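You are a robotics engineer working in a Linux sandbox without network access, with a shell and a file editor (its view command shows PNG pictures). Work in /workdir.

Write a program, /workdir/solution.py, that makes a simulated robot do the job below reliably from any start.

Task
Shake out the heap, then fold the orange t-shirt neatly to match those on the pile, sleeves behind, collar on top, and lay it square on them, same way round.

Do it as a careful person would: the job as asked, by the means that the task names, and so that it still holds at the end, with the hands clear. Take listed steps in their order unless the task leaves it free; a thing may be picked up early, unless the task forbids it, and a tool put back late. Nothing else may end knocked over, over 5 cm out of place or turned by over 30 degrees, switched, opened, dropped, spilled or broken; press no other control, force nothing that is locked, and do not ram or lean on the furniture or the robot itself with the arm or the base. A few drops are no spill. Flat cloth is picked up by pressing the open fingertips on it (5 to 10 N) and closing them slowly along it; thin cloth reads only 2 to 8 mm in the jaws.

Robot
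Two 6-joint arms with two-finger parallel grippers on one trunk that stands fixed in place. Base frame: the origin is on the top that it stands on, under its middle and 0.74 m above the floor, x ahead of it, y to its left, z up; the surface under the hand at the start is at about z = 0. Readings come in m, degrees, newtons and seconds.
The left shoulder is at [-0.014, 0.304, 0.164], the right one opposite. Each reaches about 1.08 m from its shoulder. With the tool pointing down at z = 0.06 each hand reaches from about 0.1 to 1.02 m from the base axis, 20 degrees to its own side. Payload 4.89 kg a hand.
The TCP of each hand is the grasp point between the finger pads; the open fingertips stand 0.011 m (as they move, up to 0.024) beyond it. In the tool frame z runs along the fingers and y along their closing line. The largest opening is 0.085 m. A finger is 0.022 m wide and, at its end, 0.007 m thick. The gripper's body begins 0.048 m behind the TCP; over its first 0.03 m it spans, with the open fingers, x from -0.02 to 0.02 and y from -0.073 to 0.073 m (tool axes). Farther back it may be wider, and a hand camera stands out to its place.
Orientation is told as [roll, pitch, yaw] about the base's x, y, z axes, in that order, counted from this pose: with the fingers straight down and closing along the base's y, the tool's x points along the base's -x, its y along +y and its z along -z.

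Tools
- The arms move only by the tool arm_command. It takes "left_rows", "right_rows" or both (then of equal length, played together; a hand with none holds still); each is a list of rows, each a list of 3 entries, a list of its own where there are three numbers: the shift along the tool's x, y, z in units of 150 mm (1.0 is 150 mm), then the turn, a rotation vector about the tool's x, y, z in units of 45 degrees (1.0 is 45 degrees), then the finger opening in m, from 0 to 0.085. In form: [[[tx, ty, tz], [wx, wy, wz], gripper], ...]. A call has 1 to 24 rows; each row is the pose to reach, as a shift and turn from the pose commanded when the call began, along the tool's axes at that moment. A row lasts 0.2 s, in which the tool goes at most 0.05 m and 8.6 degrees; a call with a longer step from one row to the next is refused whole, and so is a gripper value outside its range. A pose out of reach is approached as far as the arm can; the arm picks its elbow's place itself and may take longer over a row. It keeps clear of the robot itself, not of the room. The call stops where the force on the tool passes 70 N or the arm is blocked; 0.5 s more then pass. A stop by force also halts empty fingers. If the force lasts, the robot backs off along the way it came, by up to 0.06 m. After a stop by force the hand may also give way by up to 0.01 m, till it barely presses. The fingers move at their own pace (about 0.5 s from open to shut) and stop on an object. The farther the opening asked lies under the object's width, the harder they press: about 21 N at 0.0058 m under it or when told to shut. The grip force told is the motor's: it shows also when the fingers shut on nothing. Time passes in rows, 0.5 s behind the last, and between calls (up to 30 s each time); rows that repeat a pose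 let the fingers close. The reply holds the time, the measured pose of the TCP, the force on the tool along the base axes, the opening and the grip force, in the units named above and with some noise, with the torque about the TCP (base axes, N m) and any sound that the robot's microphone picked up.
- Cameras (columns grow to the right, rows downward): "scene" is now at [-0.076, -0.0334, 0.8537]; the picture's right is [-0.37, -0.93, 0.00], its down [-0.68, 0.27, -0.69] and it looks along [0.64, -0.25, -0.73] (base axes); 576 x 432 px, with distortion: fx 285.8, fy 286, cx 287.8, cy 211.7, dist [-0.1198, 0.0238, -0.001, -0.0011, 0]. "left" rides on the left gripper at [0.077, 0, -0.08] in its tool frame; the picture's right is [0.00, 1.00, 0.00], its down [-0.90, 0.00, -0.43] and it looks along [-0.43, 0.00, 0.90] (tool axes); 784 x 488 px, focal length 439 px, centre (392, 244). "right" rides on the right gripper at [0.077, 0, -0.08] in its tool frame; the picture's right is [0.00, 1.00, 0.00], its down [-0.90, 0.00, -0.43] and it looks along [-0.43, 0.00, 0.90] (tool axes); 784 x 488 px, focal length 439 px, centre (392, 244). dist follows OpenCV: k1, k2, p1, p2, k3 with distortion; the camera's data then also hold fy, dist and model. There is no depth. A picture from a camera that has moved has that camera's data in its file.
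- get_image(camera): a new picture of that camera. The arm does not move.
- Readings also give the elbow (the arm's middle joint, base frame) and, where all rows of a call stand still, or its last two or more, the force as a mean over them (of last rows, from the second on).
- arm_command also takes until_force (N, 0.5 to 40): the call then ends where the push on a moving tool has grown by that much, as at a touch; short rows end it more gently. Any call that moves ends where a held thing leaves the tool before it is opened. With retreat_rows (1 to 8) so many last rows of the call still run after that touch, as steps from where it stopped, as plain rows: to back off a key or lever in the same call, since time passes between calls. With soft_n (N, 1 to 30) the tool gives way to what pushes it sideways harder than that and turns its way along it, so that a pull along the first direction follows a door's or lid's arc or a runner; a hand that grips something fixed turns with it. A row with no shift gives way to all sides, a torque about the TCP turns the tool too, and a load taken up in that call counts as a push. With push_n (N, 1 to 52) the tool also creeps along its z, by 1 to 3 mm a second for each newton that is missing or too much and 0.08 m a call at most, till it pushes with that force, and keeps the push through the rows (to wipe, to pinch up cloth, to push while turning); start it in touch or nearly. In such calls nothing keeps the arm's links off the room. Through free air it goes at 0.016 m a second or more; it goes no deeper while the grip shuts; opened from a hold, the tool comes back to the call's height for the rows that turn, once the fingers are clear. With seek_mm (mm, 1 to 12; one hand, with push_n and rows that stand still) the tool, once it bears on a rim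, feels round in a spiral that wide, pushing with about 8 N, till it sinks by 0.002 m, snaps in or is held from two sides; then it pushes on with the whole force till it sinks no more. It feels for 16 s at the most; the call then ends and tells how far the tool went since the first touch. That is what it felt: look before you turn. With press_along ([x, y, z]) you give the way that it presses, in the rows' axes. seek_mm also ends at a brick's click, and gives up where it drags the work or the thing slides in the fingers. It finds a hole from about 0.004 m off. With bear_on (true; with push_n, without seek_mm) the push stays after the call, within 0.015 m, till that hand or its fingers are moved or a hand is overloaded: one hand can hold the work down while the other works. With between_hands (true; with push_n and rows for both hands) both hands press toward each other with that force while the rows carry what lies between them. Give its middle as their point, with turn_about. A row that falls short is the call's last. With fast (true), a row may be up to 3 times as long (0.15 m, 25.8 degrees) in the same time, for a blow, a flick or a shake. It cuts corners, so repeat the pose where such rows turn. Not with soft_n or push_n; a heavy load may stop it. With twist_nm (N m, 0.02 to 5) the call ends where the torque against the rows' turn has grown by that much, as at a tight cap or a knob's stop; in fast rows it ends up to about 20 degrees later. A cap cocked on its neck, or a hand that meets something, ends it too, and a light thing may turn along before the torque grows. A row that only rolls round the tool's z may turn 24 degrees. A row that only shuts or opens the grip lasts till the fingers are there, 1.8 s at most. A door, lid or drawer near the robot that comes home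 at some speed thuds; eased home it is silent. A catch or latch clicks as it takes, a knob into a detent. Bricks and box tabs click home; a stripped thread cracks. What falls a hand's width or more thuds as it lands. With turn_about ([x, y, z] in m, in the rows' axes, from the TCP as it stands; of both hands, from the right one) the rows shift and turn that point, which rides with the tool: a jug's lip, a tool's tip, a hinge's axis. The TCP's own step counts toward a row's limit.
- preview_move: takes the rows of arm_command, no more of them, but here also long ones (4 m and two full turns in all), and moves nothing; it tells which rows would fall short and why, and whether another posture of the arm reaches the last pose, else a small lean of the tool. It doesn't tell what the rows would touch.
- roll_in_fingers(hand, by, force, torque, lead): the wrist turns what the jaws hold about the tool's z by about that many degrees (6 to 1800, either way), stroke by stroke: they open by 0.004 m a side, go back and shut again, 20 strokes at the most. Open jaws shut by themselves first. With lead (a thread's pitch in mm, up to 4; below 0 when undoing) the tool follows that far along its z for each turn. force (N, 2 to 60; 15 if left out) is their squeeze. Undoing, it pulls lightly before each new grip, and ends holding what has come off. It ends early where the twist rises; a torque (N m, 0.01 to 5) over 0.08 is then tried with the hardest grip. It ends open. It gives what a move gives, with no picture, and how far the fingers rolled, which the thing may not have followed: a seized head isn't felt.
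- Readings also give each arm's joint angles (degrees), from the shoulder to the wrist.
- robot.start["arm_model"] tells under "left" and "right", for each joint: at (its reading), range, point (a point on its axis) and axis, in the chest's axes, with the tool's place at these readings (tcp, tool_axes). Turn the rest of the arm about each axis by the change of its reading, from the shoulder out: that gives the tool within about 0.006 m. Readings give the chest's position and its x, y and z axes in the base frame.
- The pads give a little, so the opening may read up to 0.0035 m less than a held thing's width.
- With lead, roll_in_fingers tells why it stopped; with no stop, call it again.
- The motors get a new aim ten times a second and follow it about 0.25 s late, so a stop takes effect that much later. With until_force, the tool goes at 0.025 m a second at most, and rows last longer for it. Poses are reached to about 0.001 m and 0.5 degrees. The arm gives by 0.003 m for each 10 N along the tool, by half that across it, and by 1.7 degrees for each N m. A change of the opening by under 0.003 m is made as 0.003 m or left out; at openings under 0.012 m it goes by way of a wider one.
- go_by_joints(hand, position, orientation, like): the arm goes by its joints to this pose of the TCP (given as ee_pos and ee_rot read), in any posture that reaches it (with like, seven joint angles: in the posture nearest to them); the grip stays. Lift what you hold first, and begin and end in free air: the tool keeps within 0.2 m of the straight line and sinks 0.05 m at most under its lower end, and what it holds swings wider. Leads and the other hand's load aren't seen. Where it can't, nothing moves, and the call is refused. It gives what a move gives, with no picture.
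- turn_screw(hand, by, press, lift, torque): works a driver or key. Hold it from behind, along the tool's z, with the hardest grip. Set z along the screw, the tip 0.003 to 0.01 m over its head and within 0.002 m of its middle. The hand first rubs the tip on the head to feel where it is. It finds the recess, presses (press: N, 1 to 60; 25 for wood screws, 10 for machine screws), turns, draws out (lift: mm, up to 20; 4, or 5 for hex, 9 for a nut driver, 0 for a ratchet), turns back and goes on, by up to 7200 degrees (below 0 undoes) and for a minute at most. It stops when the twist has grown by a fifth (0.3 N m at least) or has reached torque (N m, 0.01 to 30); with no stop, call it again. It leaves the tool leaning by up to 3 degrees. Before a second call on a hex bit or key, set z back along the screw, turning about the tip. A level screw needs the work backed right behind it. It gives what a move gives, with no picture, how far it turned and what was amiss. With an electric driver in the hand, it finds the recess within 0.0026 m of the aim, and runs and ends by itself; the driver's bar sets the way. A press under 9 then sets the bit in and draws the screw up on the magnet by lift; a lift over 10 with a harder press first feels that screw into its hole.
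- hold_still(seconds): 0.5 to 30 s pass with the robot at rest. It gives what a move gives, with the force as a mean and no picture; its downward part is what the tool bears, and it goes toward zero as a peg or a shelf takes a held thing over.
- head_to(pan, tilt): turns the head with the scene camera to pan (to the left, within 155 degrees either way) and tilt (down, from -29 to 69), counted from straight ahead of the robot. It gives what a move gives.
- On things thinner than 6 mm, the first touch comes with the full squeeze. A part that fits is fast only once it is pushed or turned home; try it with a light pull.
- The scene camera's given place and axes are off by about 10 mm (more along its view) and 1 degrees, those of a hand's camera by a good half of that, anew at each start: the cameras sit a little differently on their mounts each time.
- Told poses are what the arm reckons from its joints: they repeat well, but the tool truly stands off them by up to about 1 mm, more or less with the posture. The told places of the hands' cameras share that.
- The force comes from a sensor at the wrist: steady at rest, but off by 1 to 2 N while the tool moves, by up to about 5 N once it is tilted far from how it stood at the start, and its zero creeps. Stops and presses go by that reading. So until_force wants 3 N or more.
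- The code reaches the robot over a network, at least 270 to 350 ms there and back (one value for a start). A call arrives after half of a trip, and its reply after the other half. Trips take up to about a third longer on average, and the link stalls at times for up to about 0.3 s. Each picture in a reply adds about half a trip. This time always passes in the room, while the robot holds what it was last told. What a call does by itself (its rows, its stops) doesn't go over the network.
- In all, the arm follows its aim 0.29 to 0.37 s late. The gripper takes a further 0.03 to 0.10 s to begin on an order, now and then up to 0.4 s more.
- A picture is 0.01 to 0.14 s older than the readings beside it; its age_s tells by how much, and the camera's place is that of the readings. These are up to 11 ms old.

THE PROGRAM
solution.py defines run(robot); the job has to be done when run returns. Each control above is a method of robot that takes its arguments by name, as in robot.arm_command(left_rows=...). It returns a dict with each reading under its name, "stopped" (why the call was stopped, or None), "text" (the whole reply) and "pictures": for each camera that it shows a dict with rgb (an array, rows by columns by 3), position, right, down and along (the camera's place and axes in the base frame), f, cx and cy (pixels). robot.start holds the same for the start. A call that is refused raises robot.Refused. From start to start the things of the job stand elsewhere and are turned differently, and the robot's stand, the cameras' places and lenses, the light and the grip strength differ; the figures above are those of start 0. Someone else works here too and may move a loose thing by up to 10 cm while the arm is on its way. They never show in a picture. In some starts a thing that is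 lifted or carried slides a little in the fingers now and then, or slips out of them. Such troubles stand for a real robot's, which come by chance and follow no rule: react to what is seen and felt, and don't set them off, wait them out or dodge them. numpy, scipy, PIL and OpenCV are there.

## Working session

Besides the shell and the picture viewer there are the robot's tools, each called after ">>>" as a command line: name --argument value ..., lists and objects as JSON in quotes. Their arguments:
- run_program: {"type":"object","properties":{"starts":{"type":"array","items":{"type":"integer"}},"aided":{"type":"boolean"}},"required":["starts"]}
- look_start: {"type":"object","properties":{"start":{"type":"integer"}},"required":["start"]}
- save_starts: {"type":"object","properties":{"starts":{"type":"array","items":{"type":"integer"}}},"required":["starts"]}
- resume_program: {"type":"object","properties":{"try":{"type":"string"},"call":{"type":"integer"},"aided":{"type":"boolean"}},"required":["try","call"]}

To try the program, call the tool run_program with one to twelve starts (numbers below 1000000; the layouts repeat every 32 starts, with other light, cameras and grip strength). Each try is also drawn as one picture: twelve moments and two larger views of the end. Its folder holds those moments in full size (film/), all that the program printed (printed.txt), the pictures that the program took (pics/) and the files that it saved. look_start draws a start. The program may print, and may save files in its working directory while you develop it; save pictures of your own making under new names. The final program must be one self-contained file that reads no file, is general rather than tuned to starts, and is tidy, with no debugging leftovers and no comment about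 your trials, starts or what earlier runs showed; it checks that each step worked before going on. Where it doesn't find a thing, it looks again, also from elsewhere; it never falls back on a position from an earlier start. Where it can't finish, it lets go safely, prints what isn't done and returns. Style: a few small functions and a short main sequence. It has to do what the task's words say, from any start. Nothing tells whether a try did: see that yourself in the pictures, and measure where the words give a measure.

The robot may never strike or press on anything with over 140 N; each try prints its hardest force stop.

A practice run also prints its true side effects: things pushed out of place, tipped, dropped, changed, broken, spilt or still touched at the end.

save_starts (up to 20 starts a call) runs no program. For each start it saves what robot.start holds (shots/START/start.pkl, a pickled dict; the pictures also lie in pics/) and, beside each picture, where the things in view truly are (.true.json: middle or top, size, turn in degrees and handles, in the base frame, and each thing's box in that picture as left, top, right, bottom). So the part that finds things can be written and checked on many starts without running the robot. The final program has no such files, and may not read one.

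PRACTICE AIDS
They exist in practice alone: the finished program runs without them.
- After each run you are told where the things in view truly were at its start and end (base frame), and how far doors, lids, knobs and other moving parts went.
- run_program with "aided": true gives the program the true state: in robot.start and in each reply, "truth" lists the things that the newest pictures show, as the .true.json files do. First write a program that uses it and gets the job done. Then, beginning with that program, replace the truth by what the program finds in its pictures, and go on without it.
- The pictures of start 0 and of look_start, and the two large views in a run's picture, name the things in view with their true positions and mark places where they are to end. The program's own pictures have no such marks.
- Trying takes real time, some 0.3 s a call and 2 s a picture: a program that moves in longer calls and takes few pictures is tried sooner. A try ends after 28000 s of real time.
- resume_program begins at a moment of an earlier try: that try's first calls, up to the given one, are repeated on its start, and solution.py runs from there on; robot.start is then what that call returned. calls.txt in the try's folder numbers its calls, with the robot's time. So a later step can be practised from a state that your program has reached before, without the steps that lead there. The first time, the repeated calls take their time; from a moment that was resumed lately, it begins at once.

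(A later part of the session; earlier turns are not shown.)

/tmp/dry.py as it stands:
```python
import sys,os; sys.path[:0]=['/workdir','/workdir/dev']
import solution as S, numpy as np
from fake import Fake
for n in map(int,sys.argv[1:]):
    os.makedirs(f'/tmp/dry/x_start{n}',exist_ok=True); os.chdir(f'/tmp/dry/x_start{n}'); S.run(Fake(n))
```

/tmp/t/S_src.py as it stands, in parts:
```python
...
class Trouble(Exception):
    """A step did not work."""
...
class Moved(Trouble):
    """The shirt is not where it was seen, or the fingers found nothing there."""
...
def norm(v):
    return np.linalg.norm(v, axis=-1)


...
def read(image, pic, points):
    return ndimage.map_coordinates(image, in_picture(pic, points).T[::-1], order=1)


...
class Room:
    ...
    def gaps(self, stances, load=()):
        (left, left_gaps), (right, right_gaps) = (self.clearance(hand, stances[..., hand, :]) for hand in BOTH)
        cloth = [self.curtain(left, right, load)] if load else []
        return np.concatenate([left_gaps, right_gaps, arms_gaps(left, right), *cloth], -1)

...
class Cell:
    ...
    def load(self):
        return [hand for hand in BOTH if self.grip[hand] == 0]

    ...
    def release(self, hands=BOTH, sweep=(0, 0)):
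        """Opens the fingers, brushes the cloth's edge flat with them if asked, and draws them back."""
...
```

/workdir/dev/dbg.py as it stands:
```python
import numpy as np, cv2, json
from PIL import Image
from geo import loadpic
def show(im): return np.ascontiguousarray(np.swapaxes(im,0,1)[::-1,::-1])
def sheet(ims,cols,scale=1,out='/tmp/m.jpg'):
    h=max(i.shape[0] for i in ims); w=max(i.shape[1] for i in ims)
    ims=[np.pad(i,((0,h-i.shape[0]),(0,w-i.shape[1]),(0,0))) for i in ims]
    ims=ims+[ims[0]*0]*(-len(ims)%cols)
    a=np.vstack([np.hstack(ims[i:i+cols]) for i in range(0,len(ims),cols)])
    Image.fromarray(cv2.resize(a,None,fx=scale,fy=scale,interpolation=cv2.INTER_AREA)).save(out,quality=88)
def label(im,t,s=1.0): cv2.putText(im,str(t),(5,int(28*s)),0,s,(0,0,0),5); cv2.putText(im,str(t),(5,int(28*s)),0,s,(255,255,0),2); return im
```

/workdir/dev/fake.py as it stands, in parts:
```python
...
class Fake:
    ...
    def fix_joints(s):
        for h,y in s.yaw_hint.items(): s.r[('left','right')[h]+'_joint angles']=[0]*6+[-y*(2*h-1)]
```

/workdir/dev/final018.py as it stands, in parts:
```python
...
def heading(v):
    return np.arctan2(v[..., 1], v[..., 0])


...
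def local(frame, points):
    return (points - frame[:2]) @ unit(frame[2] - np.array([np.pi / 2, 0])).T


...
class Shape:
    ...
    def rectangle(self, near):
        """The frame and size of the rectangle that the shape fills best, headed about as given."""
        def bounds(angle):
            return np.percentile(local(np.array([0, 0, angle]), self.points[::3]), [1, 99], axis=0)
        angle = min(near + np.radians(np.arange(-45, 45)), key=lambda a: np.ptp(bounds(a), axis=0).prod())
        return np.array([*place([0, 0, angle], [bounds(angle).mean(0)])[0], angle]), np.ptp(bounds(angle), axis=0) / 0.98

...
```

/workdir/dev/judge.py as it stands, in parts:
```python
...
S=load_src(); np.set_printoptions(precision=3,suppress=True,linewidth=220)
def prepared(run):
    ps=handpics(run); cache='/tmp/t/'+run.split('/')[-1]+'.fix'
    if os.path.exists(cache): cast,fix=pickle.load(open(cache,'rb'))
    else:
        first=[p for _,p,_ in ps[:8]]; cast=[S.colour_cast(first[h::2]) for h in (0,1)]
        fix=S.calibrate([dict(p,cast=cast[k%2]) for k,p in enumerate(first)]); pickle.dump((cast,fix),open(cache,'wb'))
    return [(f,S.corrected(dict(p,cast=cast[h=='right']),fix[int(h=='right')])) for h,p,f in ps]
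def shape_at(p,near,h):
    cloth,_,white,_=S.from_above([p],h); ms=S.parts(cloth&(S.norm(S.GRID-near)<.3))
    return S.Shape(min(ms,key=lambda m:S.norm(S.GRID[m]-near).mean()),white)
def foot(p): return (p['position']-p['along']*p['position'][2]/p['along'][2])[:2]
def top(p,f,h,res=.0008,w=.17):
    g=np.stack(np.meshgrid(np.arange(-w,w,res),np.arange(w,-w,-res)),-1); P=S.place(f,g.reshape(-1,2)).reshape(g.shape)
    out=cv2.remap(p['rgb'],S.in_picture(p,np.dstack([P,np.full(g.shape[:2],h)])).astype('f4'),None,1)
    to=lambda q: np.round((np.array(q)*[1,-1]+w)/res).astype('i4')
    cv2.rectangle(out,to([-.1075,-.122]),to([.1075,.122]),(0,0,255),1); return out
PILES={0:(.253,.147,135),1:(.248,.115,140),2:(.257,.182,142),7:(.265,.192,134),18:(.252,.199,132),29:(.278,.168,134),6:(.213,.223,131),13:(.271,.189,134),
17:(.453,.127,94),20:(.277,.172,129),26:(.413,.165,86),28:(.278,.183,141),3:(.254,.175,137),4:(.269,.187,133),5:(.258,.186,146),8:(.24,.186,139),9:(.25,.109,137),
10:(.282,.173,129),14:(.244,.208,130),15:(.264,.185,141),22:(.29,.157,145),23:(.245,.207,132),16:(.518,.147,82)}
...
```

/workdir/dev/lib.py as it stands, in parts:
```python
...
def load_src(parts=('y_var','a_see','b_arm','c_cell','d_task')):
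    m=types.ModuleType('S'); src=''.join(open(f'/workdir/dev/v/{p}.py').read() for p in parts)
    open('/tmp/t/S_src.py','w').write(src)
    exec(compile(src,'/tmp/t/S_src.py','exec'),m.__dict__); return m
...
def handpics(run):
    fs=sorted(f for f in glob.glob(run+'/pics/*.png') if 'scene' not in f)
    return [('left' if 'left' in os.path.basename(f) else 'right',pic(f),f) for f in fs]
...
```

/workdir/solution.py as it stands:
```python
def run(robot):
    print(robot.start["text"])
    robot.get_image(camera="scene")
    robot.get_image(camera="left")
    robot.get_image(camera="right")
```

>>> resume_program --try "018_start801" --call 55

```text
start 801: the program ran to its end; ended at 176 s after 3 calls; force stops 0; side effects: club tee is still touched; picture: runs/019_start801/film.png
truly, at the start (base frame, m): orange t-shirt middle [0.456, -0.384, 0.002], its own corners (two of the hem, then the upper outer ends) [[0.507, -0.697, 0.002], [0.768, -0.442, 0.003], [0.564, -0.101, 0.003], [0.171, -0.485, 0.003]], the middle of its top edge [0.3, -0.223, 0.002], 100% lying open; folded orange t-shirt middle [0.248, 0.115, 0.031], turned 140.0 degrees; folded orange t-shirt middle [0.245, 0.101, 0.01], turned 137.0 degrees
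truly, at the end (base frame, m): orange t-shirt middle [0.344, -0.111, 0.007], its own corners (two of the hem, then the upper outer ends) [[0.173, -0.299, 0.013], [0.129, -0.242, 0.016], [0.492, -0.091, 0.007], [0.385, 0.021, 0.023]], the middle of its top edge [0.521, 0.023, 0.002], 50% lying open; folded orange t-shirt middle [0.245, 0.101, 0.01], turned 137.0 degrees; folded orange t-shirt middle [0.248, 0.115, 0.031], turned 140.0 degrees
time: 173.9
left_ee_pos: [0.1108, -0.201, 0.0358]
left_ee_rot: [-7.8, -13.8, -50.5]
left_contact_force: [-0.2, 0.9, -0.4]
left_ft_torque: [-0.15, -0.03, 0.06]
left_gripper_width: 0.04
left_gripper_force: 0.0
left_joint angles: [72.0, 27.0, 0.0, 113.0, 155.7, 87.8, 20.8]
left_elbow: [0.1129, 0.234, 0.5432]
right_ee_pos: [0.2087, -0.3345, 0.0353]
right_ee_rot: [-9.7, 54.0, -56.6]
right_contact_force: [-0.1, 1.4, 0.0]
right_ft_torque: [-0.07, 0.09, 0.09]
right_gripper_width: 0.04
right_gripper_force: 0.0
right_joint angles: [-37.6, -0.6, 0.0, 148.6, 93.6, 84.2, 11.1]
right_elbow: [0.0609, -0.412, 0.589]
right hand out of reach, approached as far as the arm can: row 12 (row 12: the arm would meet the robot's body; short by 0.003 m and 3.0 degrees)
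left joints allow a turn about the tool's z of: [80.0, -40.0]
right joints allow a turn about the tool's z of: [50.0, 0.0]
chest position: [0.0001, -0.0, 0.1639]
chest axes: [[1.0, 0.0, 0.0], [0.0, 1.0, 0.0], [0.0, 0.0, 1.0]]
head pan, tilt: [-29.2, 54.6]
```

```bash
cd /workdir; cp solution.py /tmp/probe.py; cp dev/final018.py solution.py; grep -l "square on the pile\|middle on top" runs/*/printed.txt; for f in $(grep -l "square on the pile\|middle on top" runs/*/printed.txt); do echo "== $f"; grep -i "failed\|Looking\|lies folded\|Not done" $f | cut -c1-150; done
cat > dev/packets.py <<'EOF'
"""usage: packets.py batch -> the packet before its last move beside the stack after it"""
import sys; sys.path.insert(0,'/workdir/dev')
from judge import *
ims=[]
for run in sorted(glob.glob(f'runs/{sys.argv[1]}_*')):
    ps=prepared(run); p=ps[-4][1]; near=foot(p)
    s=shape_at(p,near,.012)
    x,y,yaw=PILES[int(run.split('start')[1])%32]; pile=np.array([x,y,np.radians(yaw-90)])
    a,b=(ps[k][1]['position'][:2] for k in (-3,-2)); way=(a+b)/2-s.centre
    fr,sz=s.rectangle(S.heading(-way)); q=S.local(fr,s.points); res=[]
    for ax,sg in ((0,-1),(0,1),(1,-1),(1,1)):
        prof=[(sg*q[abs(q[:,1-ax]-t)<.004,ax]).max(initial=0) for t in np.arange(-.08,.081,.01)]
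        res.append((np.median(prof),(sg*q[:,ax]).max()))
    res=np.array(res); print(run[5:],sz,'out',res[:,1]-res[:,0],'fill',round(s.area/sz.prod(),2),flush=True)
    ims.append(label(top(p,fr,.012),run.split('start')[1],.7))
sheet(ims,4,.9)
EOF
python3 dev/packets.py 018
```

```text
runs/012_start193/printed.txt
runs/013_start259/printed.txt
runs/013_start295/printed.txt
runs/014_start330/printed.txt
== runs/012_start193/printed.txt
This attempt failed: the shirt does not lie square on the pile.
The shirt lies folded on the pile.
== runs/013_start259/printed.txt
This attempt failed: the shirt's front is not in the middle on top.
The shirt lies folded on the pile.
== runs/013_start295/printed.txt
This attempt failed: the shirt does not lie square on the pile.
This attempt failed: the shirt does not lie square on the pile.
== runs/014_start330/printed.txt
This attempt failed: the shirt does not lie square on the pile.
This attempt failed: the shirt does not lie square on the pile.
The shirt lies folded on the pile.
018_start800 [0.207 0.234] out [0.001 0.001 0.001 0.009] fill 1.0
018_start801 [0.196 0.237] out [0.002 0.003 0.009 0.007] fill 0.97
018_start802 [0.224 0.23 ] out [0.004 0.004 0.002 0.009] fill 0.99
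018_start806 [0.198 0.237] out [0.001 0.005 0.002 0.002] fill 0.99
018_start807 [0.2   0.246] out [0.002 0.004 0.01  0.002] fill 0.99
018_start813 [0.206 0.238] out [0.001 0.003 0.007 0.012] fill 0.98
018_start817 [0.248 0.405] out [0.022 0.039 0.021 0.003] fill 0.88
018_start818 [0.206 0.239] out [0.002 0.003 0.006 0.015] fill 0.98
018_start820 [0.201 0.237] out [0.002 0.002 0.002 0.003] fill 1.0
018_start826 [0.214 0.208] out [0.019 0.006 0.002 0.009] fill 0.96
018_start828 [0.313 0.245] out [0.009 0.001 0.01  0.015] fill 0.92
018_start829 [0.189 0.238] out [0.003 0.003 0.007 0.008] fill 0.99
```

View /tmp/m.jpg

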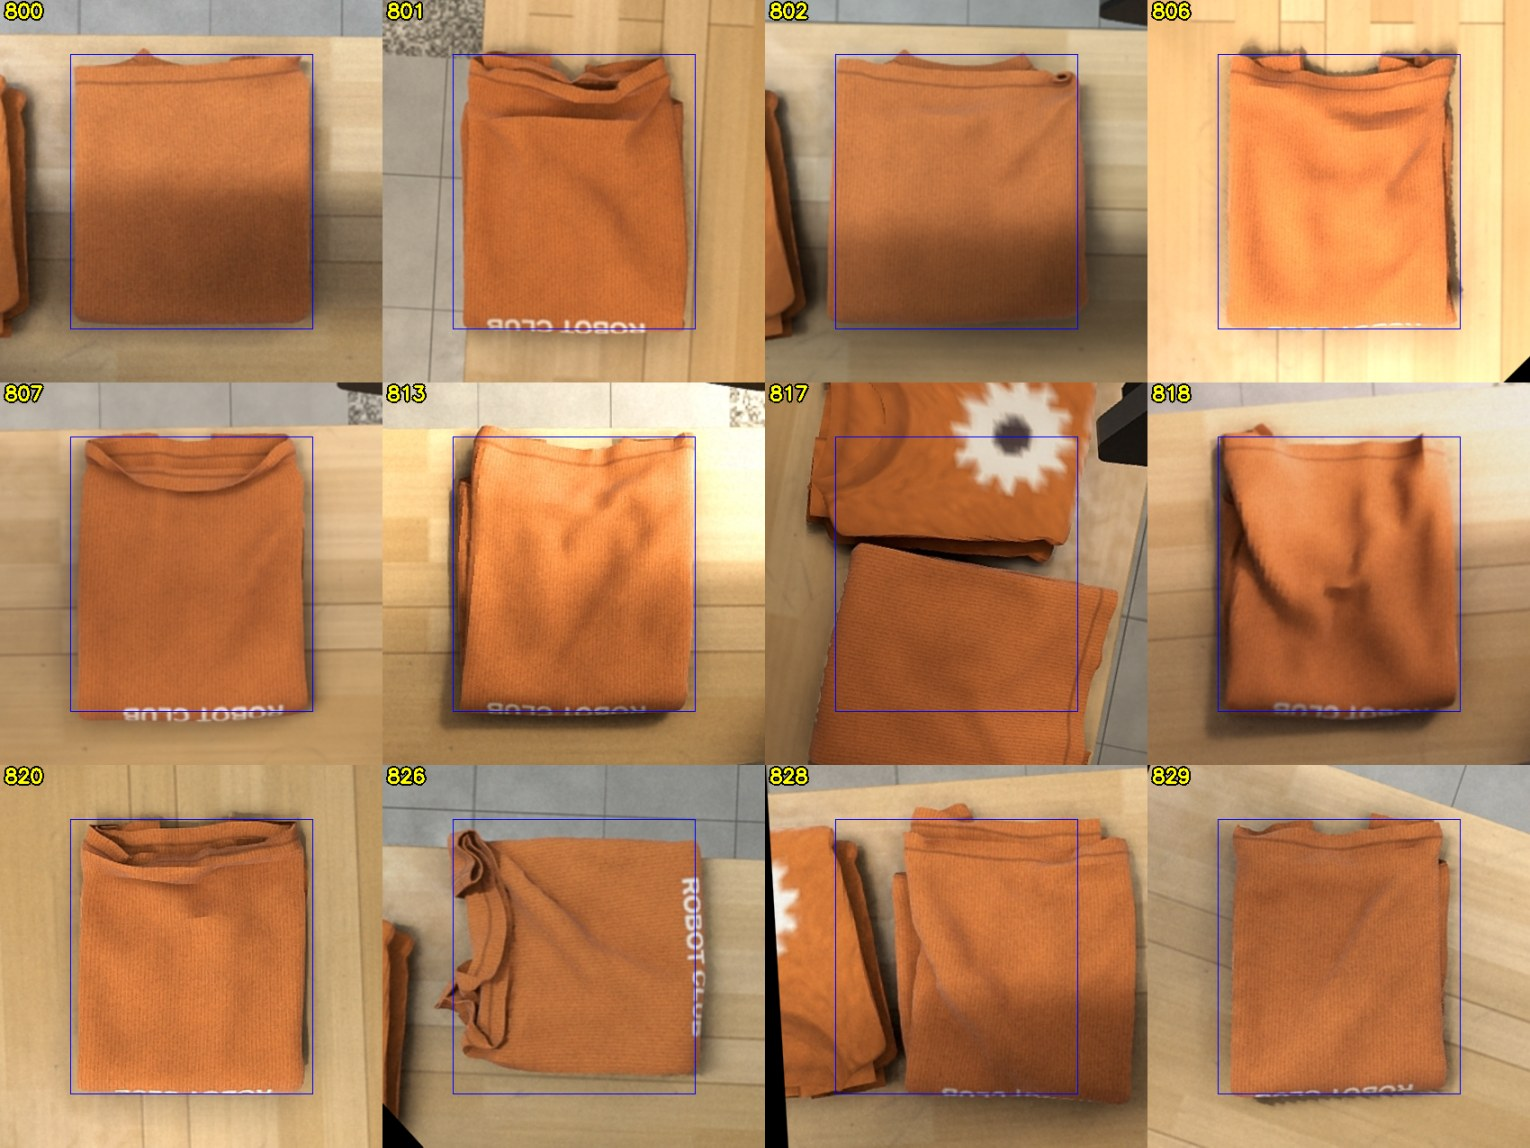

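```bash
cd /workdir; for r in runs/01[2-8]_*; do n=$(tail -1 $r/calls.txt | awk '{print $2}'); a=$(stat -c %Y $r/calls.txt); echo -n "${r:5:3}/${r##*start}:$n($(date -d @$a +%H:%M)) "; done | fold -w 220; echo
cat > dev/stickout.py <<'EOF'
"""usage: stickout.py batch... -> the stack's protrusions, measured in several ways"""
import sys; sys.path.insert(0,'/workdir/dev')
from judge import *
from multiprocessing import Pool
def one(run):
    if 'lies folded' not in open(run+'/printed.txt').read(): return None
    n=int(run.split('start')[1])%32
    if n not in PILES: return None
    try:
        last=prepared(run)[-1][1]; x,y,yaw=PILES[n]; pile=np.array([x,y,np.radians(yaw-90)])
        s=shape_at(last,pile[:2],.053)
    except Exception as e: return None
    q=S.local(pile,s.points); fr,sz=s.rectangle(pile[2]); own=S.local(fr,s.points); res=[]
    for ax,sg in ((0,-1),(0,1),(1,-1),(1,1)):
        prof=[(sg*q[abs(q[:,1-ax]-t)<.004,ax]).max(initial=0) for t in np.arange(-.08,.081,.01)]
        m=(sg*q[:,ax]).max(); res.append((m-np.median(prof),m-max(np.median(prof),S.PACKET[ax]/2),(sg*own[:,ax]).max()-sz[ax]/2))
    return run,np.array(res),top(last,pile,.056)
if __name__=='__main__':
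    runs=[r for b in sys.argv[1:] for r in sorted(glob.glob(f'runs/{b}_*'))]
    out=[o for o in Pool(4).map(one,runs) if o]; ims=[]
    for run,res,im in sorted(out,key=lambda o:-o[1][:,0].max()):
        print(run[5:],'own median',res[:,0],'present',res[:,1].max().round(3),'own rect',res[:,2].max().round(3))
        ims.append(label(im,f"{run[5:8]}/{run.split('start')[1]} {res[:,0].max():.3f}",.7))
    sheet(ims[:12],4,.9)
EOF
nproc; timeout 500 python3 dev/stickout.py 014 015 016 017 018
```

```text
012/193:816.2(00:00) 012/198:1345.4(00:00) 012/205:811.7(00:00) 012/208:799.3(00:00) 012/212:659.2(00:00) 012/218:716.6(00:00) 012/226:215.3(00:00) 012/236:586.8(00:00) 012/241:517.0(00:00) 012/243:552.8(00:00) 012/248:7
20.8(00:00) 012/251:465.7(00:00) 013/259:672.3(00:00) 013/262:429.6(00:00) 013/269:456.4(00:00) 013/273:1044.7(00:00) 013/277:380.0(00:00) 013/282:1021.4(00:00) 013/295:1022.7(00:00) 013/300:481.2(00:00) 013/304:740.2(00
:00) 013/307:435.4(00:00) 013/313:532.1(00:00) 013/316:517.6(00:00) 014/320:236.0(00:00) 014/330:1417.0(00:00) 014/336:1177.5(00:00) 014/344:615.4(00:00) 014/346:845.8(00:00) 014/350:398.9(00:00) 014/361:237.7(00:00) 014
/367:224.8(00:00) 014/369:854.1(00:00) 014/372:485.2(00:00) 014/379:707.0(00:00) 014/383:509.0(00:00) 015/384:405.5(00:00) 015/387:250.9(00:00) 015/392:260.2(00:00) 015/398:232.7(00:00) 015/417:237.2(00:00) 015/420:241.1
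(00:00) 015/425:259.7(00:00) 015/431:244.4(00:00) 015/450:253.4(00:00) 015/453:243.8(00:00) 015/458:254.7(00:00) 015/470:263.7(00:00) 016/512:228.0(00:00) 016/519:250.1(00:00) 016/523:234.2(00:00) 016/545:240.7(00:00) 01
6/552:219.3(00:00) 016/562:240.6(00:00) 016/578:225.7(00:00) 016/585:221.4(00:00) 016/599:237.8(00:00) 016/611:214.3(00:00) 016/613:233.2(00:00) 016/637:214.7(00:00) 017/672:244.6(00:00) 017/675:250.3(00:00) 017/680:234.
3(00:00) 017/686:232.2(00:00) 017/705:492.0(00:00) 017/708:234.5(00:00) 017/713:251.7(00:00) 017/719:231.0(00:00) 017/738:402.5(00:00) 017/741:226.2(00:00) 017/746:247.2(00:00) 017/758:232.2(00:00) 018/800:233.8(00:00) 0
18/801:1223.3(00:00) 018/802:242.5(00:00) 018/806:588.7(00:00) 018/807:502.0(00:00) 018/813:566.6(00:00) 018/817:1242.2(00:00) 018/818:236.1(00:00) 018/820:627.8(00:00) 018/826:483.2(00:00) 018/828:392.1(00:00) 018/829:2
25.6(00:00) 
2
018_start826 own median [0.004 0.003 0.023 0.013] present 0.014 own rect 0.015
014_start330 own median [0.015 0.005 0.006 0.006] present 0.015 own rect 0.009
014_start361 own median [0.004 0.013 0.007 0.003] present 0.013 own rect 0.008
018_start806 own median [0.012 0.006 0.012 0.001] present 0.012 own rect 0.008
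018_start828 own median [0.011 0.006 0.006 0.003] present 0.011 own rect 0.008
014_start369 own median [0.011 0.003 0.01  0.003] present 0.011 own rect 0.012
018_start829 own median [0.001 0.006 0.007 0.011] present 0.007 own rect 0.008
014_start346 own median [0.009 0.007 0.01  0.006] present 0.009 own rect 0.01
018_start818 own median [0.01  0.008 0.01  0.003] present 0.01 own rect 0.01
014_start372 own median [0.009 0.004 0.009 0.002] present 0.009 own rect 0.009
018_start817 own median [0.007 0.007 0.009 0.006] present 0.009 own rect 0.009
018_start801 own median [0.006 0.005 0.006 0.009] present 0.003 own rect 0.008
018_start813 own median [0.008 0.005 0.008 0.009] present 0.008 own rect 0.007
014_start367 own median [0.005 0.005 0.009 0.002] present 0.009 own rect 0.011
014_start320 own median [0.008 0.007 0.006 0.008] present 0.008 own rect 0.008
018_start820 own median [0.008 0.003 0.007 0.003] present 0.008 own rect 0.01
014_start336 own median [0.007 0.006 0.006 0.007] present 0.006 own rect 0.007
018_start800 own median [0.004 0.004 0.007 0.   ] present 0.007 own rect 0.008
018_start802 own median [0.007 0.007 0.006 0.002] present 0.007 own rect 0.006
018_start807 own median [0.004 0.007 0.004 0.005] present 0.007 own rect 0.006
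```

View /tmp/m.jpg

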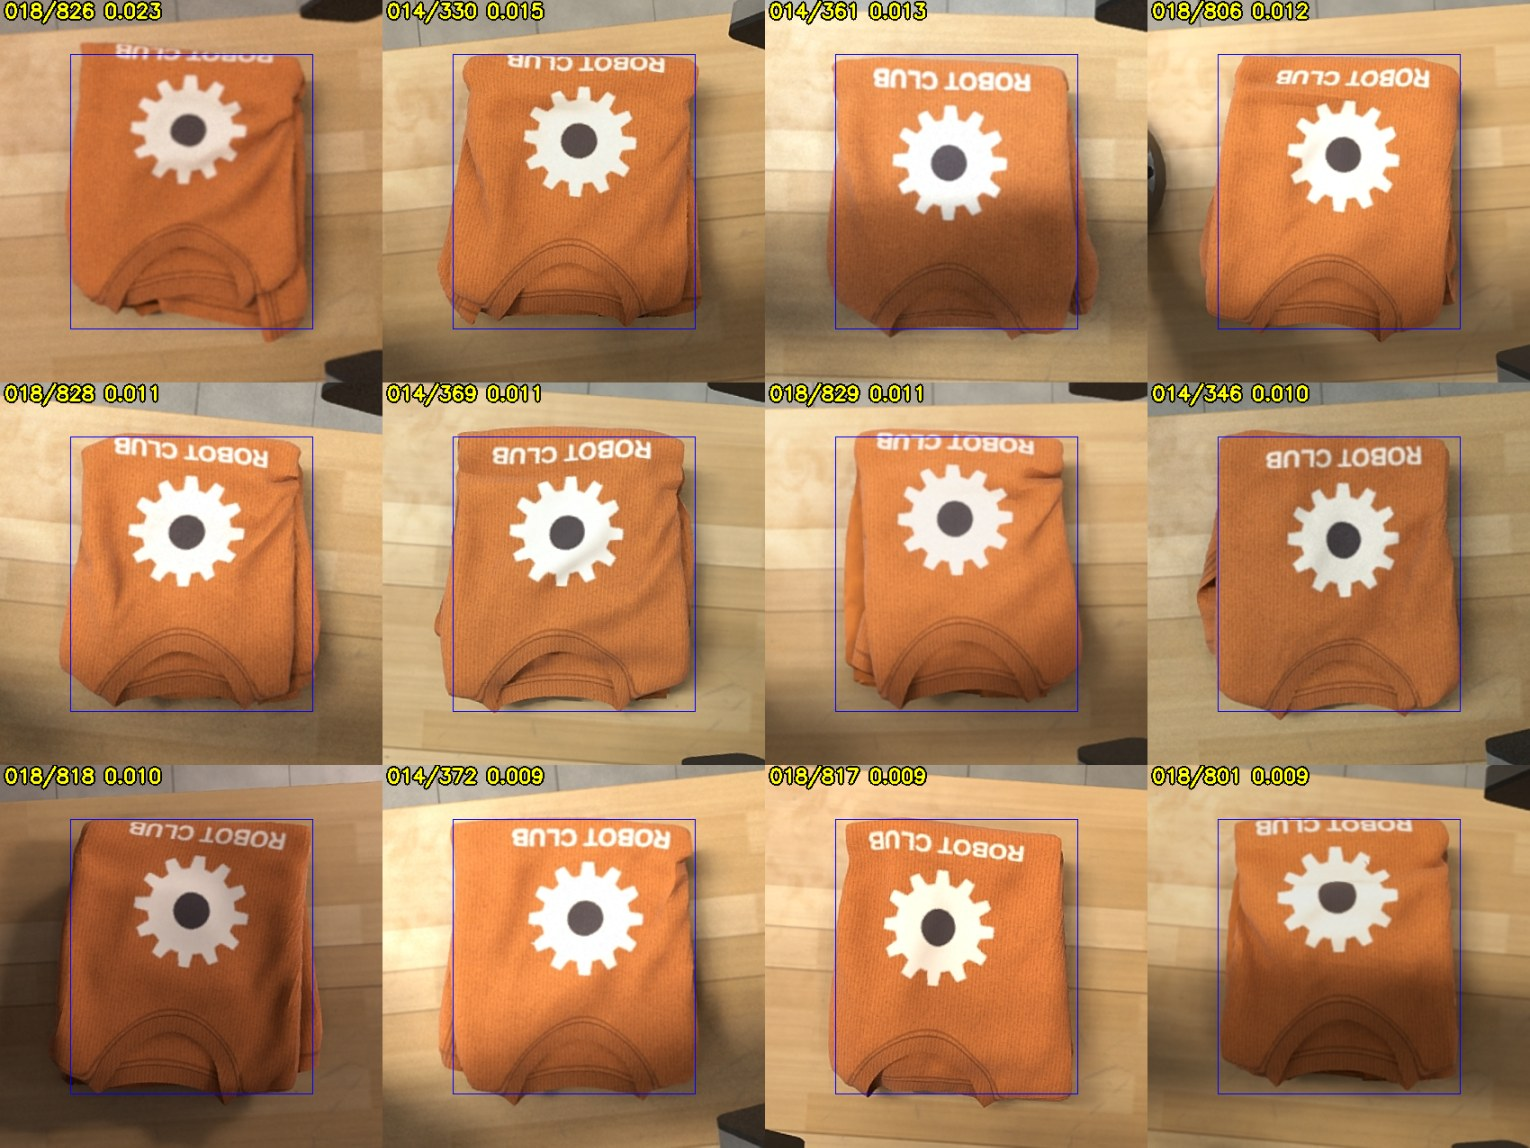

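```bash
cd /workdir; cat dev/dry.py dev/views.py dev/fake.py | cut -c1-260; python3 - <<'EOF'
import sys; sys.path.insert(0,'/workdir/dev')
from lib import *
ps=handpics('runs/018_start801'); calls=[l.split() for l in open('runs/018_start801/calls.txt')]
g=[c for c in calls if c[3]=='get_image']; print(len(ps),len(g))
for (h,p,f),c in zip(ps[2:],g):
    if 140<int(c[0])<192: print(c[0],c[1],os.path.basename(f),p['position'].round(3),p['along'].round(2))
EOF
```

```text
"""Runs each step on synthetic silhouettes with the kinematic stand-in."""
import sys; sys.path.insert(0,'/workdir/dev')
from lib import *; import time, pickle, inspect
from dbg import *
from fake import Fake
S=load_src(); np.set_printoptions(precision=2,suppress=True,linewidth=220)
VERB=os.environ.get('V'); L=pickle.load(open('/workdir/dev/layouts.pkl','rb'))
S.from_above=lambda *a: [np.zeros(S.GRID.shape[:2],bool)]*4
def shape(poly,emblem=None):
    m=np.zeros(S.GRID.shape[:2],'u1'); cv2.fillPoly(m,[px(S,poly)],1); w=np.zeros_like(m)
    if emblem is not None: cv2.circle(w,px(S,emblem),24,1,-1)
    return S.Shape(m>0,w>0)
def nm(j): return f'L{j}' if j<29 else f'R{j-29}' if j<58 else f'G{j-58}' if j<76 else f'cloth{j-76}'
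def outline(l,r): return np.vstack([r,S.mirror(l,-1)[::-1]])
def cell(n):
    r=Fake(n); c=S.Cell(r); l=L[n]; a=np.radians(round(l['angle']/45)*45)
    c.room.table=np.array([*(l['hi'][0]*S.unit(a)+l['hi'][1]*S.unit(a-np.pi/2)),a])
    p=l['pile'][0] if l['pile'] else l['guess']
    c.room.pile=np.array([*p[0],np.radians(p[1])]); c.room.pile_size=np.array([.215,.244])
    c.picture=lambda h: None; c.without_pile=lambda p: p; c.measure_pile=lambda p: (c.look_down(p,0),1)
    def look_down(*a):
        S.Cell.look_down(c,*a); return c.look()
    c.look_down=look_down
    c.notes=[]; c.worst=1; c.goals=[]
    ch,pl,es=c.room.choose,c.room.plan,c.room.ease
    def choose(foot,tr,k):
        t=time.time(); r=ch(foot,tr,k); c.notes.append(f'ch {r[1][0]:.1f} ({time.time()-t:.1f}s)'); c.goals+=[(g,np.array(foot)) for g in r[0]]; return r
    def ease(*a): r=es(*a); c.eases.append(r); return r
    def plan(*a):
        t=time.time(); c.eases=[]
        try: r=pl(*a)
        except S.Trouble:
            e=max(c.eases,key=lambda e:e[2]); g=c.room.gaps(e[0],S.BOTH[2-a[0].shape[2]:]); i,j=np.unravel_index(g.argmin(),g.shape)
            c.notes.append(f"best {e[2]:.3f} at {i} {nm(j)} {e[0][i,0]} {e[0][i,1]}"); raise
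        e=[e for e in c.eases if e[0] is r[1]][0]; c.notes.append(f'pl#{r[0]} {e[1]:.0f} {e[2]:.3f} ({len(c.eases)},{time.time()-t:.1f}s)'); c.plan=r[1]; c.notes.append('tw'+''.join(str(int(abs(np.sin(np.radians(y-a[0][r[0],0,0,3])))>.5)) for y in r[1][3,:,3])
        if c.goals: c.goal=c.goals[r[0]%len(c.goals)]
        return r
    c.eases=[]; c.room.choose,c.room.plan,c.room.ease=choose,plan,ease
    send=c.send
    def s2(path,hands=S.BOTH,**k):
        g=c.room.gaps(np.array(path)); i,j=np.unravel_index(g.argmin(),g.shape); c.worst=min(c.worst,g.min())
        if VERB and g.min()<-.008: print('        !','/'.join(f.function for f in inspect.stack()[1:4]),i,len(path),nm(j),g.min().round(3),*np.array(path)[i])
        send(path,hands,**k); r.yaw_hint={h:np.array(path)[-1,h,3] for h in hands}; r.fix_joints()
    c.send=s2
    c.overview()
    return c
def draw(c,title,polys):
    im=np.full((*S.GRID.shape[:2],3),90,'u1'); im[c.room.free(S.GRID)>0]=(215,190,150)
    cv2.polylines(im,[px(S,S.place(c.room.pile,c.room.pile_size/2*np.array([[1,1],[1,-1],[-1,-1],[-1,1]])))],True,(0,0,255),2)
    for p,col in zip(polys,((200,100,30),(0,140,0),(0,0,0))): cv2.polylines(im,[px(S,p)],True,col,2)
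    for h in (0,1): p=c.plan[S.STEPS:,h]; col=[(255,0,0),(0,0,255)][h]; cv2.polylines(im,[px(S,p[:,:2])],False,col,2); cv2.circle(im,px(S,p[0,:2]),6,col,-1)
    return label(show(im)[60:560,130:730].copy(),title,.9)
def step(c,name,f):
    c.notes.clear(); c.goals.clear(); c.worst=1; t=c.state['time']; t0=time.time()
    try: r=f()
    except S.Trouble as e: r=None; c.notes.append('TROUBLE '+str(e))
    c.overview()
    print('   ',name,*c.notes,'worst',np.round(c.worst,3),f"{c.state['time']-t:.0f}s cpu {time.time()-t0:.0f}",flush=True); return r
rng=np.random.default_rng(int(os.environ.get('SEED',0)))
def noisy(f,about=(0,.25)):
    g=f+[0,0,rng.normal(0,.035)]; g[:2]+=S.place(f,[about])[0]-S.place(g,[about])[0]+rng.normal(0,.014,2); return g
def open_shirt(frame,up=True): return shape(S.place(frame,outline(S.OPEN_SIDE,S.OPEN_SIDE)),S.place(frame,[S.EMBLEM])[0] if up else None)
def fold(c,frame,ims,n,sides=(-1,1)):
    full=S.place(frame,outline(S.OPEN_SIDE,S.OPEN_SIDE)); c.shirt=open_shirt(frame)
    r=step(c,'A',lambda:S.turn_over(c,c.shirt,[(s,S.place(frame,S.mirror(S.FOLD_GRIPS,s))) for s in sides]))
    if r is None: return False
    side,f=r; f=noisy(f); half=S.place(f,S.whole(S.OPEN_SIDE,S.FOLDED_SIDE,side)); ims.append(draw(c,f'{n} A side {side}',[full,half]))
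    def shows(*a):
        def look(): c.shirt=shape(*a); return c.shirt
        c.look=look
    shows(half); f2=step(c,'B',lambda:S.fold_side(c,side,f))
    if f2 is None: return True
    shows(S.place(f,outline(S.FOLDED_SIDE,S.FOLDED_SIDE))); r=step(c,'C',lambda:S.fold_across(c,f2))
    pk=S.place(f2,np.array([(-.1,0),(.1,0),(.1,.25),(-.1,.25)])+[0,.245]); shows(pk,None); c.finish=True
    if r is not None: step(c,'D',lambda:S.lay_on_pile(c,r)); ims.append(draw(c,f'{n} D',[pk]))
    return True
def shoulders(c,frame,ims,n,poly=None,up=True):
    c.shirt=open_shirt(frame,up) if poly is None else shape(poly,S.place(frame,[S.EMBLEM])[0] if up else None); old=c.goal=None
    step(c,f'shoulders {up}',lambda:S.spread_by_shoulders(c,c.shirt,frame))
    if c.goal is None: return None
    g,foot=c.goal; w=S.place(g,foot); new=np.array([*(w[4]+w[5])/2,S.heading(w[0]-w[4]+w[1]-w[5])]); ims.append(draw(c,f'{n} shoulders',[c.shirt.hull,w[[0,2,3,1,5,4]]])); return noisy(new)
if __name__=='__main__':
    ims=[]
    for n in map(int,sys.argv[1:]):
        c=cell(n); sh=L[n]['shirt']; print(n)
        if sh['lies_open']>.9:
            q=np.array(sh['own_corners'])[:,:2]; hem=(q[0]+q[1])/2; frame=np.array([*hem,S.heading(np.array(sh['neck'][:2])-hem)])
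        else:
            ctr=np.array(sh['centre'][:2]); c.shirt=shape(ctr+.09*S.unit(np.arange(12)*np.pi/6)); c.goal=None; step(c,'dangle',lambda:S.dangle(c,c.shirt,0))
            if c.goal is None: continue
            g,foot=c.goal; rope=S.place(noisy(g,(0,0)),[(-.02,0),(.02,0),(.08,-.3),(.02,-.52),(-.02,-.52),(-.08,-.3)]); ims.append(draw(c,f'{n} dangle',[rope]))
            c.shirt=shape(rope); c.goal=None
            step(c,'ends',lambda:S.spread_by_ends(c,c.shirt))
            if c.goal is None: continue
            g,foot=c.goal; way=-np.sign(foot[0][0]); g=noisy(g,(0,0))
            side=rng.choice([-1,1]); tri=S.mirror(np.array([(.28,.38),(.16,.455),(.055,.495),(-.055,.495),(-.16,.455),(-.28,.38),(-.222,.28),(-.182,.29),(-.182,0)]),side)
            held=S.line_frame(*tri[[0,-1]][::side]); P=S.local(held,tri); assert P[:,1].mean()<0
            frame=np.array([0,0,g[2]-held[2]+np.pi/2]); frame[:2]=g[:2]-S.place(frame,[held[:2]])[0]; tri=S.place(frame,tri); ims.append(draw(c,f'{n} ends',[rope,tri]))
            frame=shoulders(c,frame,ims,n,tri,rng.random()<.5)
            if frame is None: continue
        for _ in range(3):
            if fold(c,frame,ims,n): break
            frame=shoulders(c,frame,ims,n)
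            if frame is None: break
    sheet(ims,7 if len(ims)>8 else 4,.45 if len(ims)>8 else .7,os.environ.get('OUT','/tmp/m.jpg'))
import sys, pickle; sys.path.insert(0,'/workdir/dev')
from lib import *
from dbg import sheet, label
# usage: views.py scale cols run:k[:i] | file ...
def view(run,k):
    v=pickle.load(open(f'/workdir/runs/{run}/view{k:02d}.pkl','rb'))
    v['pics']=[dict(p,rgb=cv2.imdecode(p['rgb'],1)) for p in v['pics']]; return v
if __name__=='__main__':
    ims=[]
    for a in sys.argv[3:]:
        if ':' in a:
            r,k,*i=a.split(':'); r=r.replace('_','_start'); k=int(k)
            if k<0: k+=1+len(glob.glob(f'/workdir/runs/{r}/view*.pkl'))
            im=view(r,k)['pics'][int(i[0]) if i else 0]['rgb']
        else: im=cv2.resize(np.array(Image.open(a).convert('RGB')),(784,488))
        ims.append(label(im.copy(),a[-24:],.8))
    sheet(ims,int(sys.argv[2]),float(sys.argv[1]))
"""Kinematic stand-in for dry runs: checks row limits and follows the rows exactly."""
import pickle, json, numpy as np
from scipy.spatial.transform import Rotation as Rot
D=np.diag([-1.,1,-1])
class Fake:
    class Refused(Exception): pass
    def __init__(s,n):
        s.start=pickle.load(open(f'/workdir/shots/{n}/start.pkl','rb')); s.start['truth']=json.load(open(f'/workdir/shots/{n}/pics/000_scene.true.json'))['things']; s.r=dict(s.start); s.trace=[]
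    def get_image(s,camera): return dict(s.r,pictures=s.start['pictures'])
    def hold_still(s,seconds): return dict(s.r)
    def arm_command(s,fast=False,**k):
        r=dict(s.r)
        for h in('left','right'):
            rows=k.get(h+'_rows')
            if not rows: continue
            assert len(rows)<=24
            R=Rot.from_euler('xyz',r[h+'_ee_rot'],degrees=True).as_matrix()@D; p0,q0=np.zeros(3),Rot.identity()
            for t,w,g in rows:
                p=np.array(t)*.15; q=Rot.from_rotvec(np.array(w)*45,degrees=True); f=3 if fast else 1
                assert np.linalg.norm(p-p0)<=.05*f and np.degrees((q0.inv()*q).magnitude())<=8.6*f and 0<=g<=.085,(p-p0,np.degrees((q0.inv()*q).magnitude()),g)
                p0,q0=p,q
            r[h+'_ee_pos']=list(r[h+'_ee_pos']+R@p); r[h+'_ee_rot']=list(Rot.from_matrix(R@q.as_matrix()@D).as_euler('xyz',degrees=True)); r[h+'_gripper_width']=max(g,.005)
            n=len(rows)
        r['time']+=n*.2+.8; s.r=r; return r
    def fix_joints(s):
        for h,y in s.yaw_hint.items(): s.r[('left','right')[h]+'_joint angles']=[0]*6+[-y*(2*h-1)]
99 97
143 450.8 174_left.png [ 0.42  -0.076  0.581] [-0.    0.27 -0.96]
144 451.5 175_right.png [ 0.419 -0.203  0.587] [ 0.   -0.26 -0.96]
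147 480.1 179_left.png [ 0.293 -0.282  0.218] [-0.5   0.3  -0.81]
148 480.7 180_right.png [ 0.386 -0.336  0.225] [ 0.18 -0.54 -0.82]
160 520.5 193_left.png [ 0.42  -0.076  0.582] [ 0.    0.27 -0.96]
161 521.0 194_right.png [ 0.421 -0.204  0.587] [-0.   -0.26 -0.96]
164 548.3 198_left.png [ 0.331 -0.103  0.232] [-0.43 -0.01 -0.9 ]
165 549.0 199_right.png [ 0.358 -0.454  0.225] [-0.56 -0.02 -0.83]
176 584.5 211_left.png [ 0.416 -0.073  0.58 ] [ 0.01  0.28 -0.96]
177 585.1 212_right.png [ 0.427 -0.206  0.588] [-0.01 -0.26 -0.97]
179 591.5 214_right.png [ 0.41  -0.167  0.237] [ 0.42 -0.07 -0.9 ]
188 616.9 224_left.png [ 0.418 -0.075  0.582] [ 0.    0.27 -0.96]
189 617.5 225_right.png [ 0.419 -0.204  0.587] [ 0.   -0.26 -0.96]
191 622.0 227_right.png [ 0.221 -0.482  0.486] [-0.   -0.06 -1.  ]
```

```bash
cd /workdir; cat > dev/rerun801.py <<'EOF'
"""Feeds a try's saved pictures to the program with the kinematic stand-in, and lists the planned calls around one moment."""
import sys; sys.path.insert(0,'/workdir/dev')
from lib import *; import inspect, pickle
from fake import Fake
S=load_src(); np.set_printoptions(precision=3,suppress=True,linewidth=220)
run='runs/018_start801'; ps=handpics(run); g=[int(l.split()[0]) for l in open(run+'/calls.txt') if 'get_image' in l]
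r=Fake(1); r.start['pictures']={h:p for h,p,_ in ps[:2]}; queue=list(zip(g,ps[2:])); now=[0]; log=[]
def nm(j): return f'L{j}' if j<29 else f'R{j-29}' if j<58 else f'G{j-58}' if j<76 else f'cloth{j-76}'
def get_image(camera):
    call,(h,p,f)=queue.pop(0); now[0]=call
    R=S.Rotation.from_euler('xyz',r.r[camera+'_ee_rot'],degrees=True).as_matrix()@S.DOWN
    print('picture',call,camera,h,'off',S.norm(r.r[camera+'_ee_pos']+R@[.077,0,-.08]-p['position']).round(3),flush=True)
    if call>170 or h!=camera: pickle.dump(log,open('/tmp/t/log801.pkl','wb')); sys.exit()
    return dict(r.r,pictures={h:p})
r.get_image=get_image
send,pinch=S.Cell.send,S.Cell.pinch
def s2(c,path,hands=S.BOTH,**k):
    if now[0]==165:
        gp=c.room.gaps(np.array(path),c.load()); i,j=np.unravel_index(gp.argmin(),gp.shape); e=np.array(path)[-1]
        print('  ',inspect.stack()[1].function,len(path),k,'gap',gp.min().round(3),nm(j),'at',i,'end',e[0],e[1],'span',S.norm(e[0,:3]-e[1,:3]).round(3)); log.append((np.array(path),c.room.table))
    send(c,path,hands,**k); r.yaw_hint={h:np.array(path)[-1,h,3] for h in hands}; r.fix_joints()
def p2(c,path,*a):
    print('pinch in',inspect.stack()[1].function,inspect.stack()[2].function,'table',c.room.table); pinch(c,path,*a)
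    if now[0]==54: raise S.Trouble('not down')
    if now[0]==106: c.release(); raise S.Moved('no cloth')
S.Cell.send,S.Cell.pinch=s2,p2
S.run(r)
EOF
timeout 570 python3 dev/rerun801.py 2>&1 | tail -70
```

```text
picture 3 right right off 0.001
picture 5 left left off 0.005
picture 6 right right off 0.002
picture 8 left left off 0.005
picture 9 right right off 0.001
picture 11 left left off 0.006
picture 13 left left off 0.006
picture 14 right right off 0.001
picture 17 right right off 0.001
picture 19 right right off 0.002
pinch in turn_over shake_out table [ 0.915 -0.298  0.785]
picture 21 left left off 0.004
picture 22 right right off 0.003
picture 36 left left off 0.006
picture 37 right right off 0.002
pinch in carry fold_side table [ 0.915 -0.298  0.785]
picture 39 left left off 0.006
picture 40 right right off 0.001
picture 50 left left off 0.005
picture 51 right right off 0.0
pinch in carry fold_across table [ 0.915 -0.298  0.785]
picture 53 left left off 0.005
picture 54 right right off 0.002
This attempt failed: not down.
picture 60 left left off 0.006
picture 61 right right off 0.001
pinch in dangle shake_out table [ 0.915 -0.298  0.785]
picture 63 right right off 0.172
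picture 72 left left off 0.004
picture 73 right right off 0.002
pinch in dangle shake_out table [ 0.915 -0.298  0.785]
picture 76 right right off 0.002
picture 86 left left off 0.006
picture 87 right right off 0.0
pinch in spread spread_by_ends table [ 0.915 -0.298  0.785]
picture 89 left left off 0.004
picture 90 right right off 0.002
picture 101 left left off 0.005
picture 102 right right off 0.003
pinch in spread spread_by_side table [ 0.915 -0.298  0.785]
picture 105 left left off 0.005
picture 106 right right off 0.001
Looking again: no cloth.
picture 119 left left off 0.005
picture 120 right right off 0.001
pinch in spread spread_by_side table [ 0.915 -0.298  0.785]
picture 123 left left off 0.005
picture 124 right right off 0.001
picture 143 left left off 0.005
picture 144 right right off 0.001
pinch in spread spread_by_shoulders table [ 0.915 -0.298  0.785]
picture 147 left left off 0.005
picture 148 right right off 0.001
picture 160 left left off 0.005
picture 161 right right off 0.001
pinch in spread spread_by_side table [ 0.915 -0.298  0.785]
picture 164 left left off 0.005
picture 165 right right off 0.001
   follow 3 {} gap 0.014 R18 at 2 end [   0.256   -0.106    0.002 -178.373   -0.162   -0.005] [   0.266   -0.458    0.006 -178.373   20.851    0.592] span 0.352
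   fingers 1 {'push_n': 10} gap 0.014 R18 at 0 end [   0.256   -0.106    0.002 -178.373   -0.162   -0.005] [   0.266   -0.458    0.006 -178.373   20.851    0.592] span 0.352
   follow 24 {} gap 0.015 L1 at 0 end [  0.113  -0.018   0.499 -62.583   5.081  11.234] [  0.401   0.131   0.499 -62.583 -12.175  -4.363] span 0.324
   stretch 1 {'until_force': 3} gap 0.007 cloth22 at 0 end [  0.082  -0.037   0.499 -62.583   6.026  10.841] [  0.429   0.143   0.499 -62.583 -13.791  -6.005] span 0.391
   follow 1 {} gap 0.009 cloth22 at 0 end [  0.081  -0.04    0.499 -62.583   6.976  10.371] [  0.428   0.139   0.499 -62.583 -15.27   -7.514] span 0.391
   shake 5 {'fast': True} gap 0.009 cloth22 at 0 end [  0.081  -0.04    0.499 -62.583   6.976  10.371] [  0.428   0.139   0.499 -62.583 -15.27   -7.514] span 0.391
   follow 24 {} gap 0.012 cloth22 at 0 end [  0.334  -0.487   0.014 -62.583   6.103  12.439] [  0.68   -0.307   0.014 -62.583   1.594 -16.608] span 0.391
   fingers 1 {} gap 0.012 L17 at 0 end [  0.334  -0.487   0.014 -62.583   6.103  12.439] [  0.68   -0.307   0.014 -62.583   1.594 -16.608] span 0.391
   follow 6 {} gap 0.011 R8 at 5 end [  0.336  -0.478   0.143 -62.583   2.209  23.234] [  0.677  -0.314   0.143 -62.583 -14.491 -10.793] span 0.378
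   follow 24 {} gap 0.012 G6 at 6 end [ 0.41  -0.07   0.433 73.046  0.178 11.538] [  0.449  -0.266   0.434 -86.954  -1.527 -10.168] span 0.2
   follow 3 {} gap 0.029 G4 at 0 end [ 0.42  -0.02   0.47  90.    -0.002 10.001] [  0.42   -0.26    0.47  -90.      0.001 -10.002] span 0.24
picture 176 left left off 0.009
```

```bash
cd /workdir; grep -l "met something" runs/01[2-8]*/printed.txt; cat > dev/barepile.py <<'EOF'
"""The bare pile's own protrusions, measured as check_stack does."""
import sys; sys.path.insert(0,'/workdir/dev')
from judge import *
for run in sorted(glob.glob('runs/014_*')+glob.glob('runs/018_*')):
    p=prepared(run)[8][1]; near=foot(p)
    try:
        s=shape_at(p,near,.031); pile,size=s.rectangle(S.heading(s.emblem-s.centre)); s=shape_at(p,pile[:2],.053)
    except Exception as e: print(run,'skipped',type(e).__name__); continue
    q=S.local(pile,s.points); res=[]
    for ax,sg in ((0,-1),(0,1),(1,-1),(1,1)):
        prof=[(sg*q[abs(q[:,1-ax]-t)<.004,ax]).max(initial=0) for t in np.arange(-.08,.081,.01)]
        res.append((sg*q[:,ax]).max()-np.median(prof))
    print(run[5:],size,np.array(res),flush=True)
EOF
timeout 400 python3 dev/barepile.py
```

```text
runs/012_start198/printed.txt
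runs/013_start273/printed.txt
runs/018_start801/printed.txt
014_start320 [0.204 0.226] [0.002 0.004 0.003 0.003]
014_start330 [0.204 0.225] [0.002 0.003 0.004 0.004]
014_start336 [0.205 0.225] [0.001 0.002 0.004 0.004]
014_start344 [0.204 0.224] [0.002 0.002 0.004 0.004]
014_start346 [0.205 0.225] [0.002 0.005 0.004 0.004]
014_start350 [0.202 0.226] [0.005 0.004 0.003 0.003]
014_start361 [0.203 0.225] [0.001 0.003 0.003 0.004]
014_start367 [0.205 0.226] [0.002 0.004 0.004 0.003]
014_start369 [0.204 0.227] [0.002 0.002 0.004 0.004]
014_start372 [0.205 0.225] [0.002 0.003 0.004 0.004]
014_start379 [0.204 0.224] [0.001 0.004 0.002 0.003]
014_start383 [0.206 0.225] [0.003 0.004 0.003 0.003]
018_start800 [0.206 0.226] [0.001 0.004 0.003 0.003]
018_start801 [0.205 0.225] [0.001 0.003 0.003 0.003]
018_start802 [0.205 0.225] [0.001 0.003 0.004 0.003]
018_start806 [0.203 0.225] [0.004 0.002 0.004 0.003]
018_start807 [0.204 0.226] [0.001 0.001 0.003 0.004]
018_start813 [0.207 0.227] [0.001 0.004 0.004 0.004]
018_start817 [0.204 0.224] [0.002 0.004 0.006 0.003]
018_start818 [0.208 0.227] [0.002 0.002 0.003 0.004]
018_start820 [0.205 0.224] [0.002 0.003 0.004 0.003]
018_start826 [0.204 0.225] [0.002 0.003 0.004 0.003]
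018_start828 [0.204 0.225] [0.002 0.004 0.003 0.003]
018_start829 [0.204 0.224] [0.002 0.004 0.003 0.002]
```

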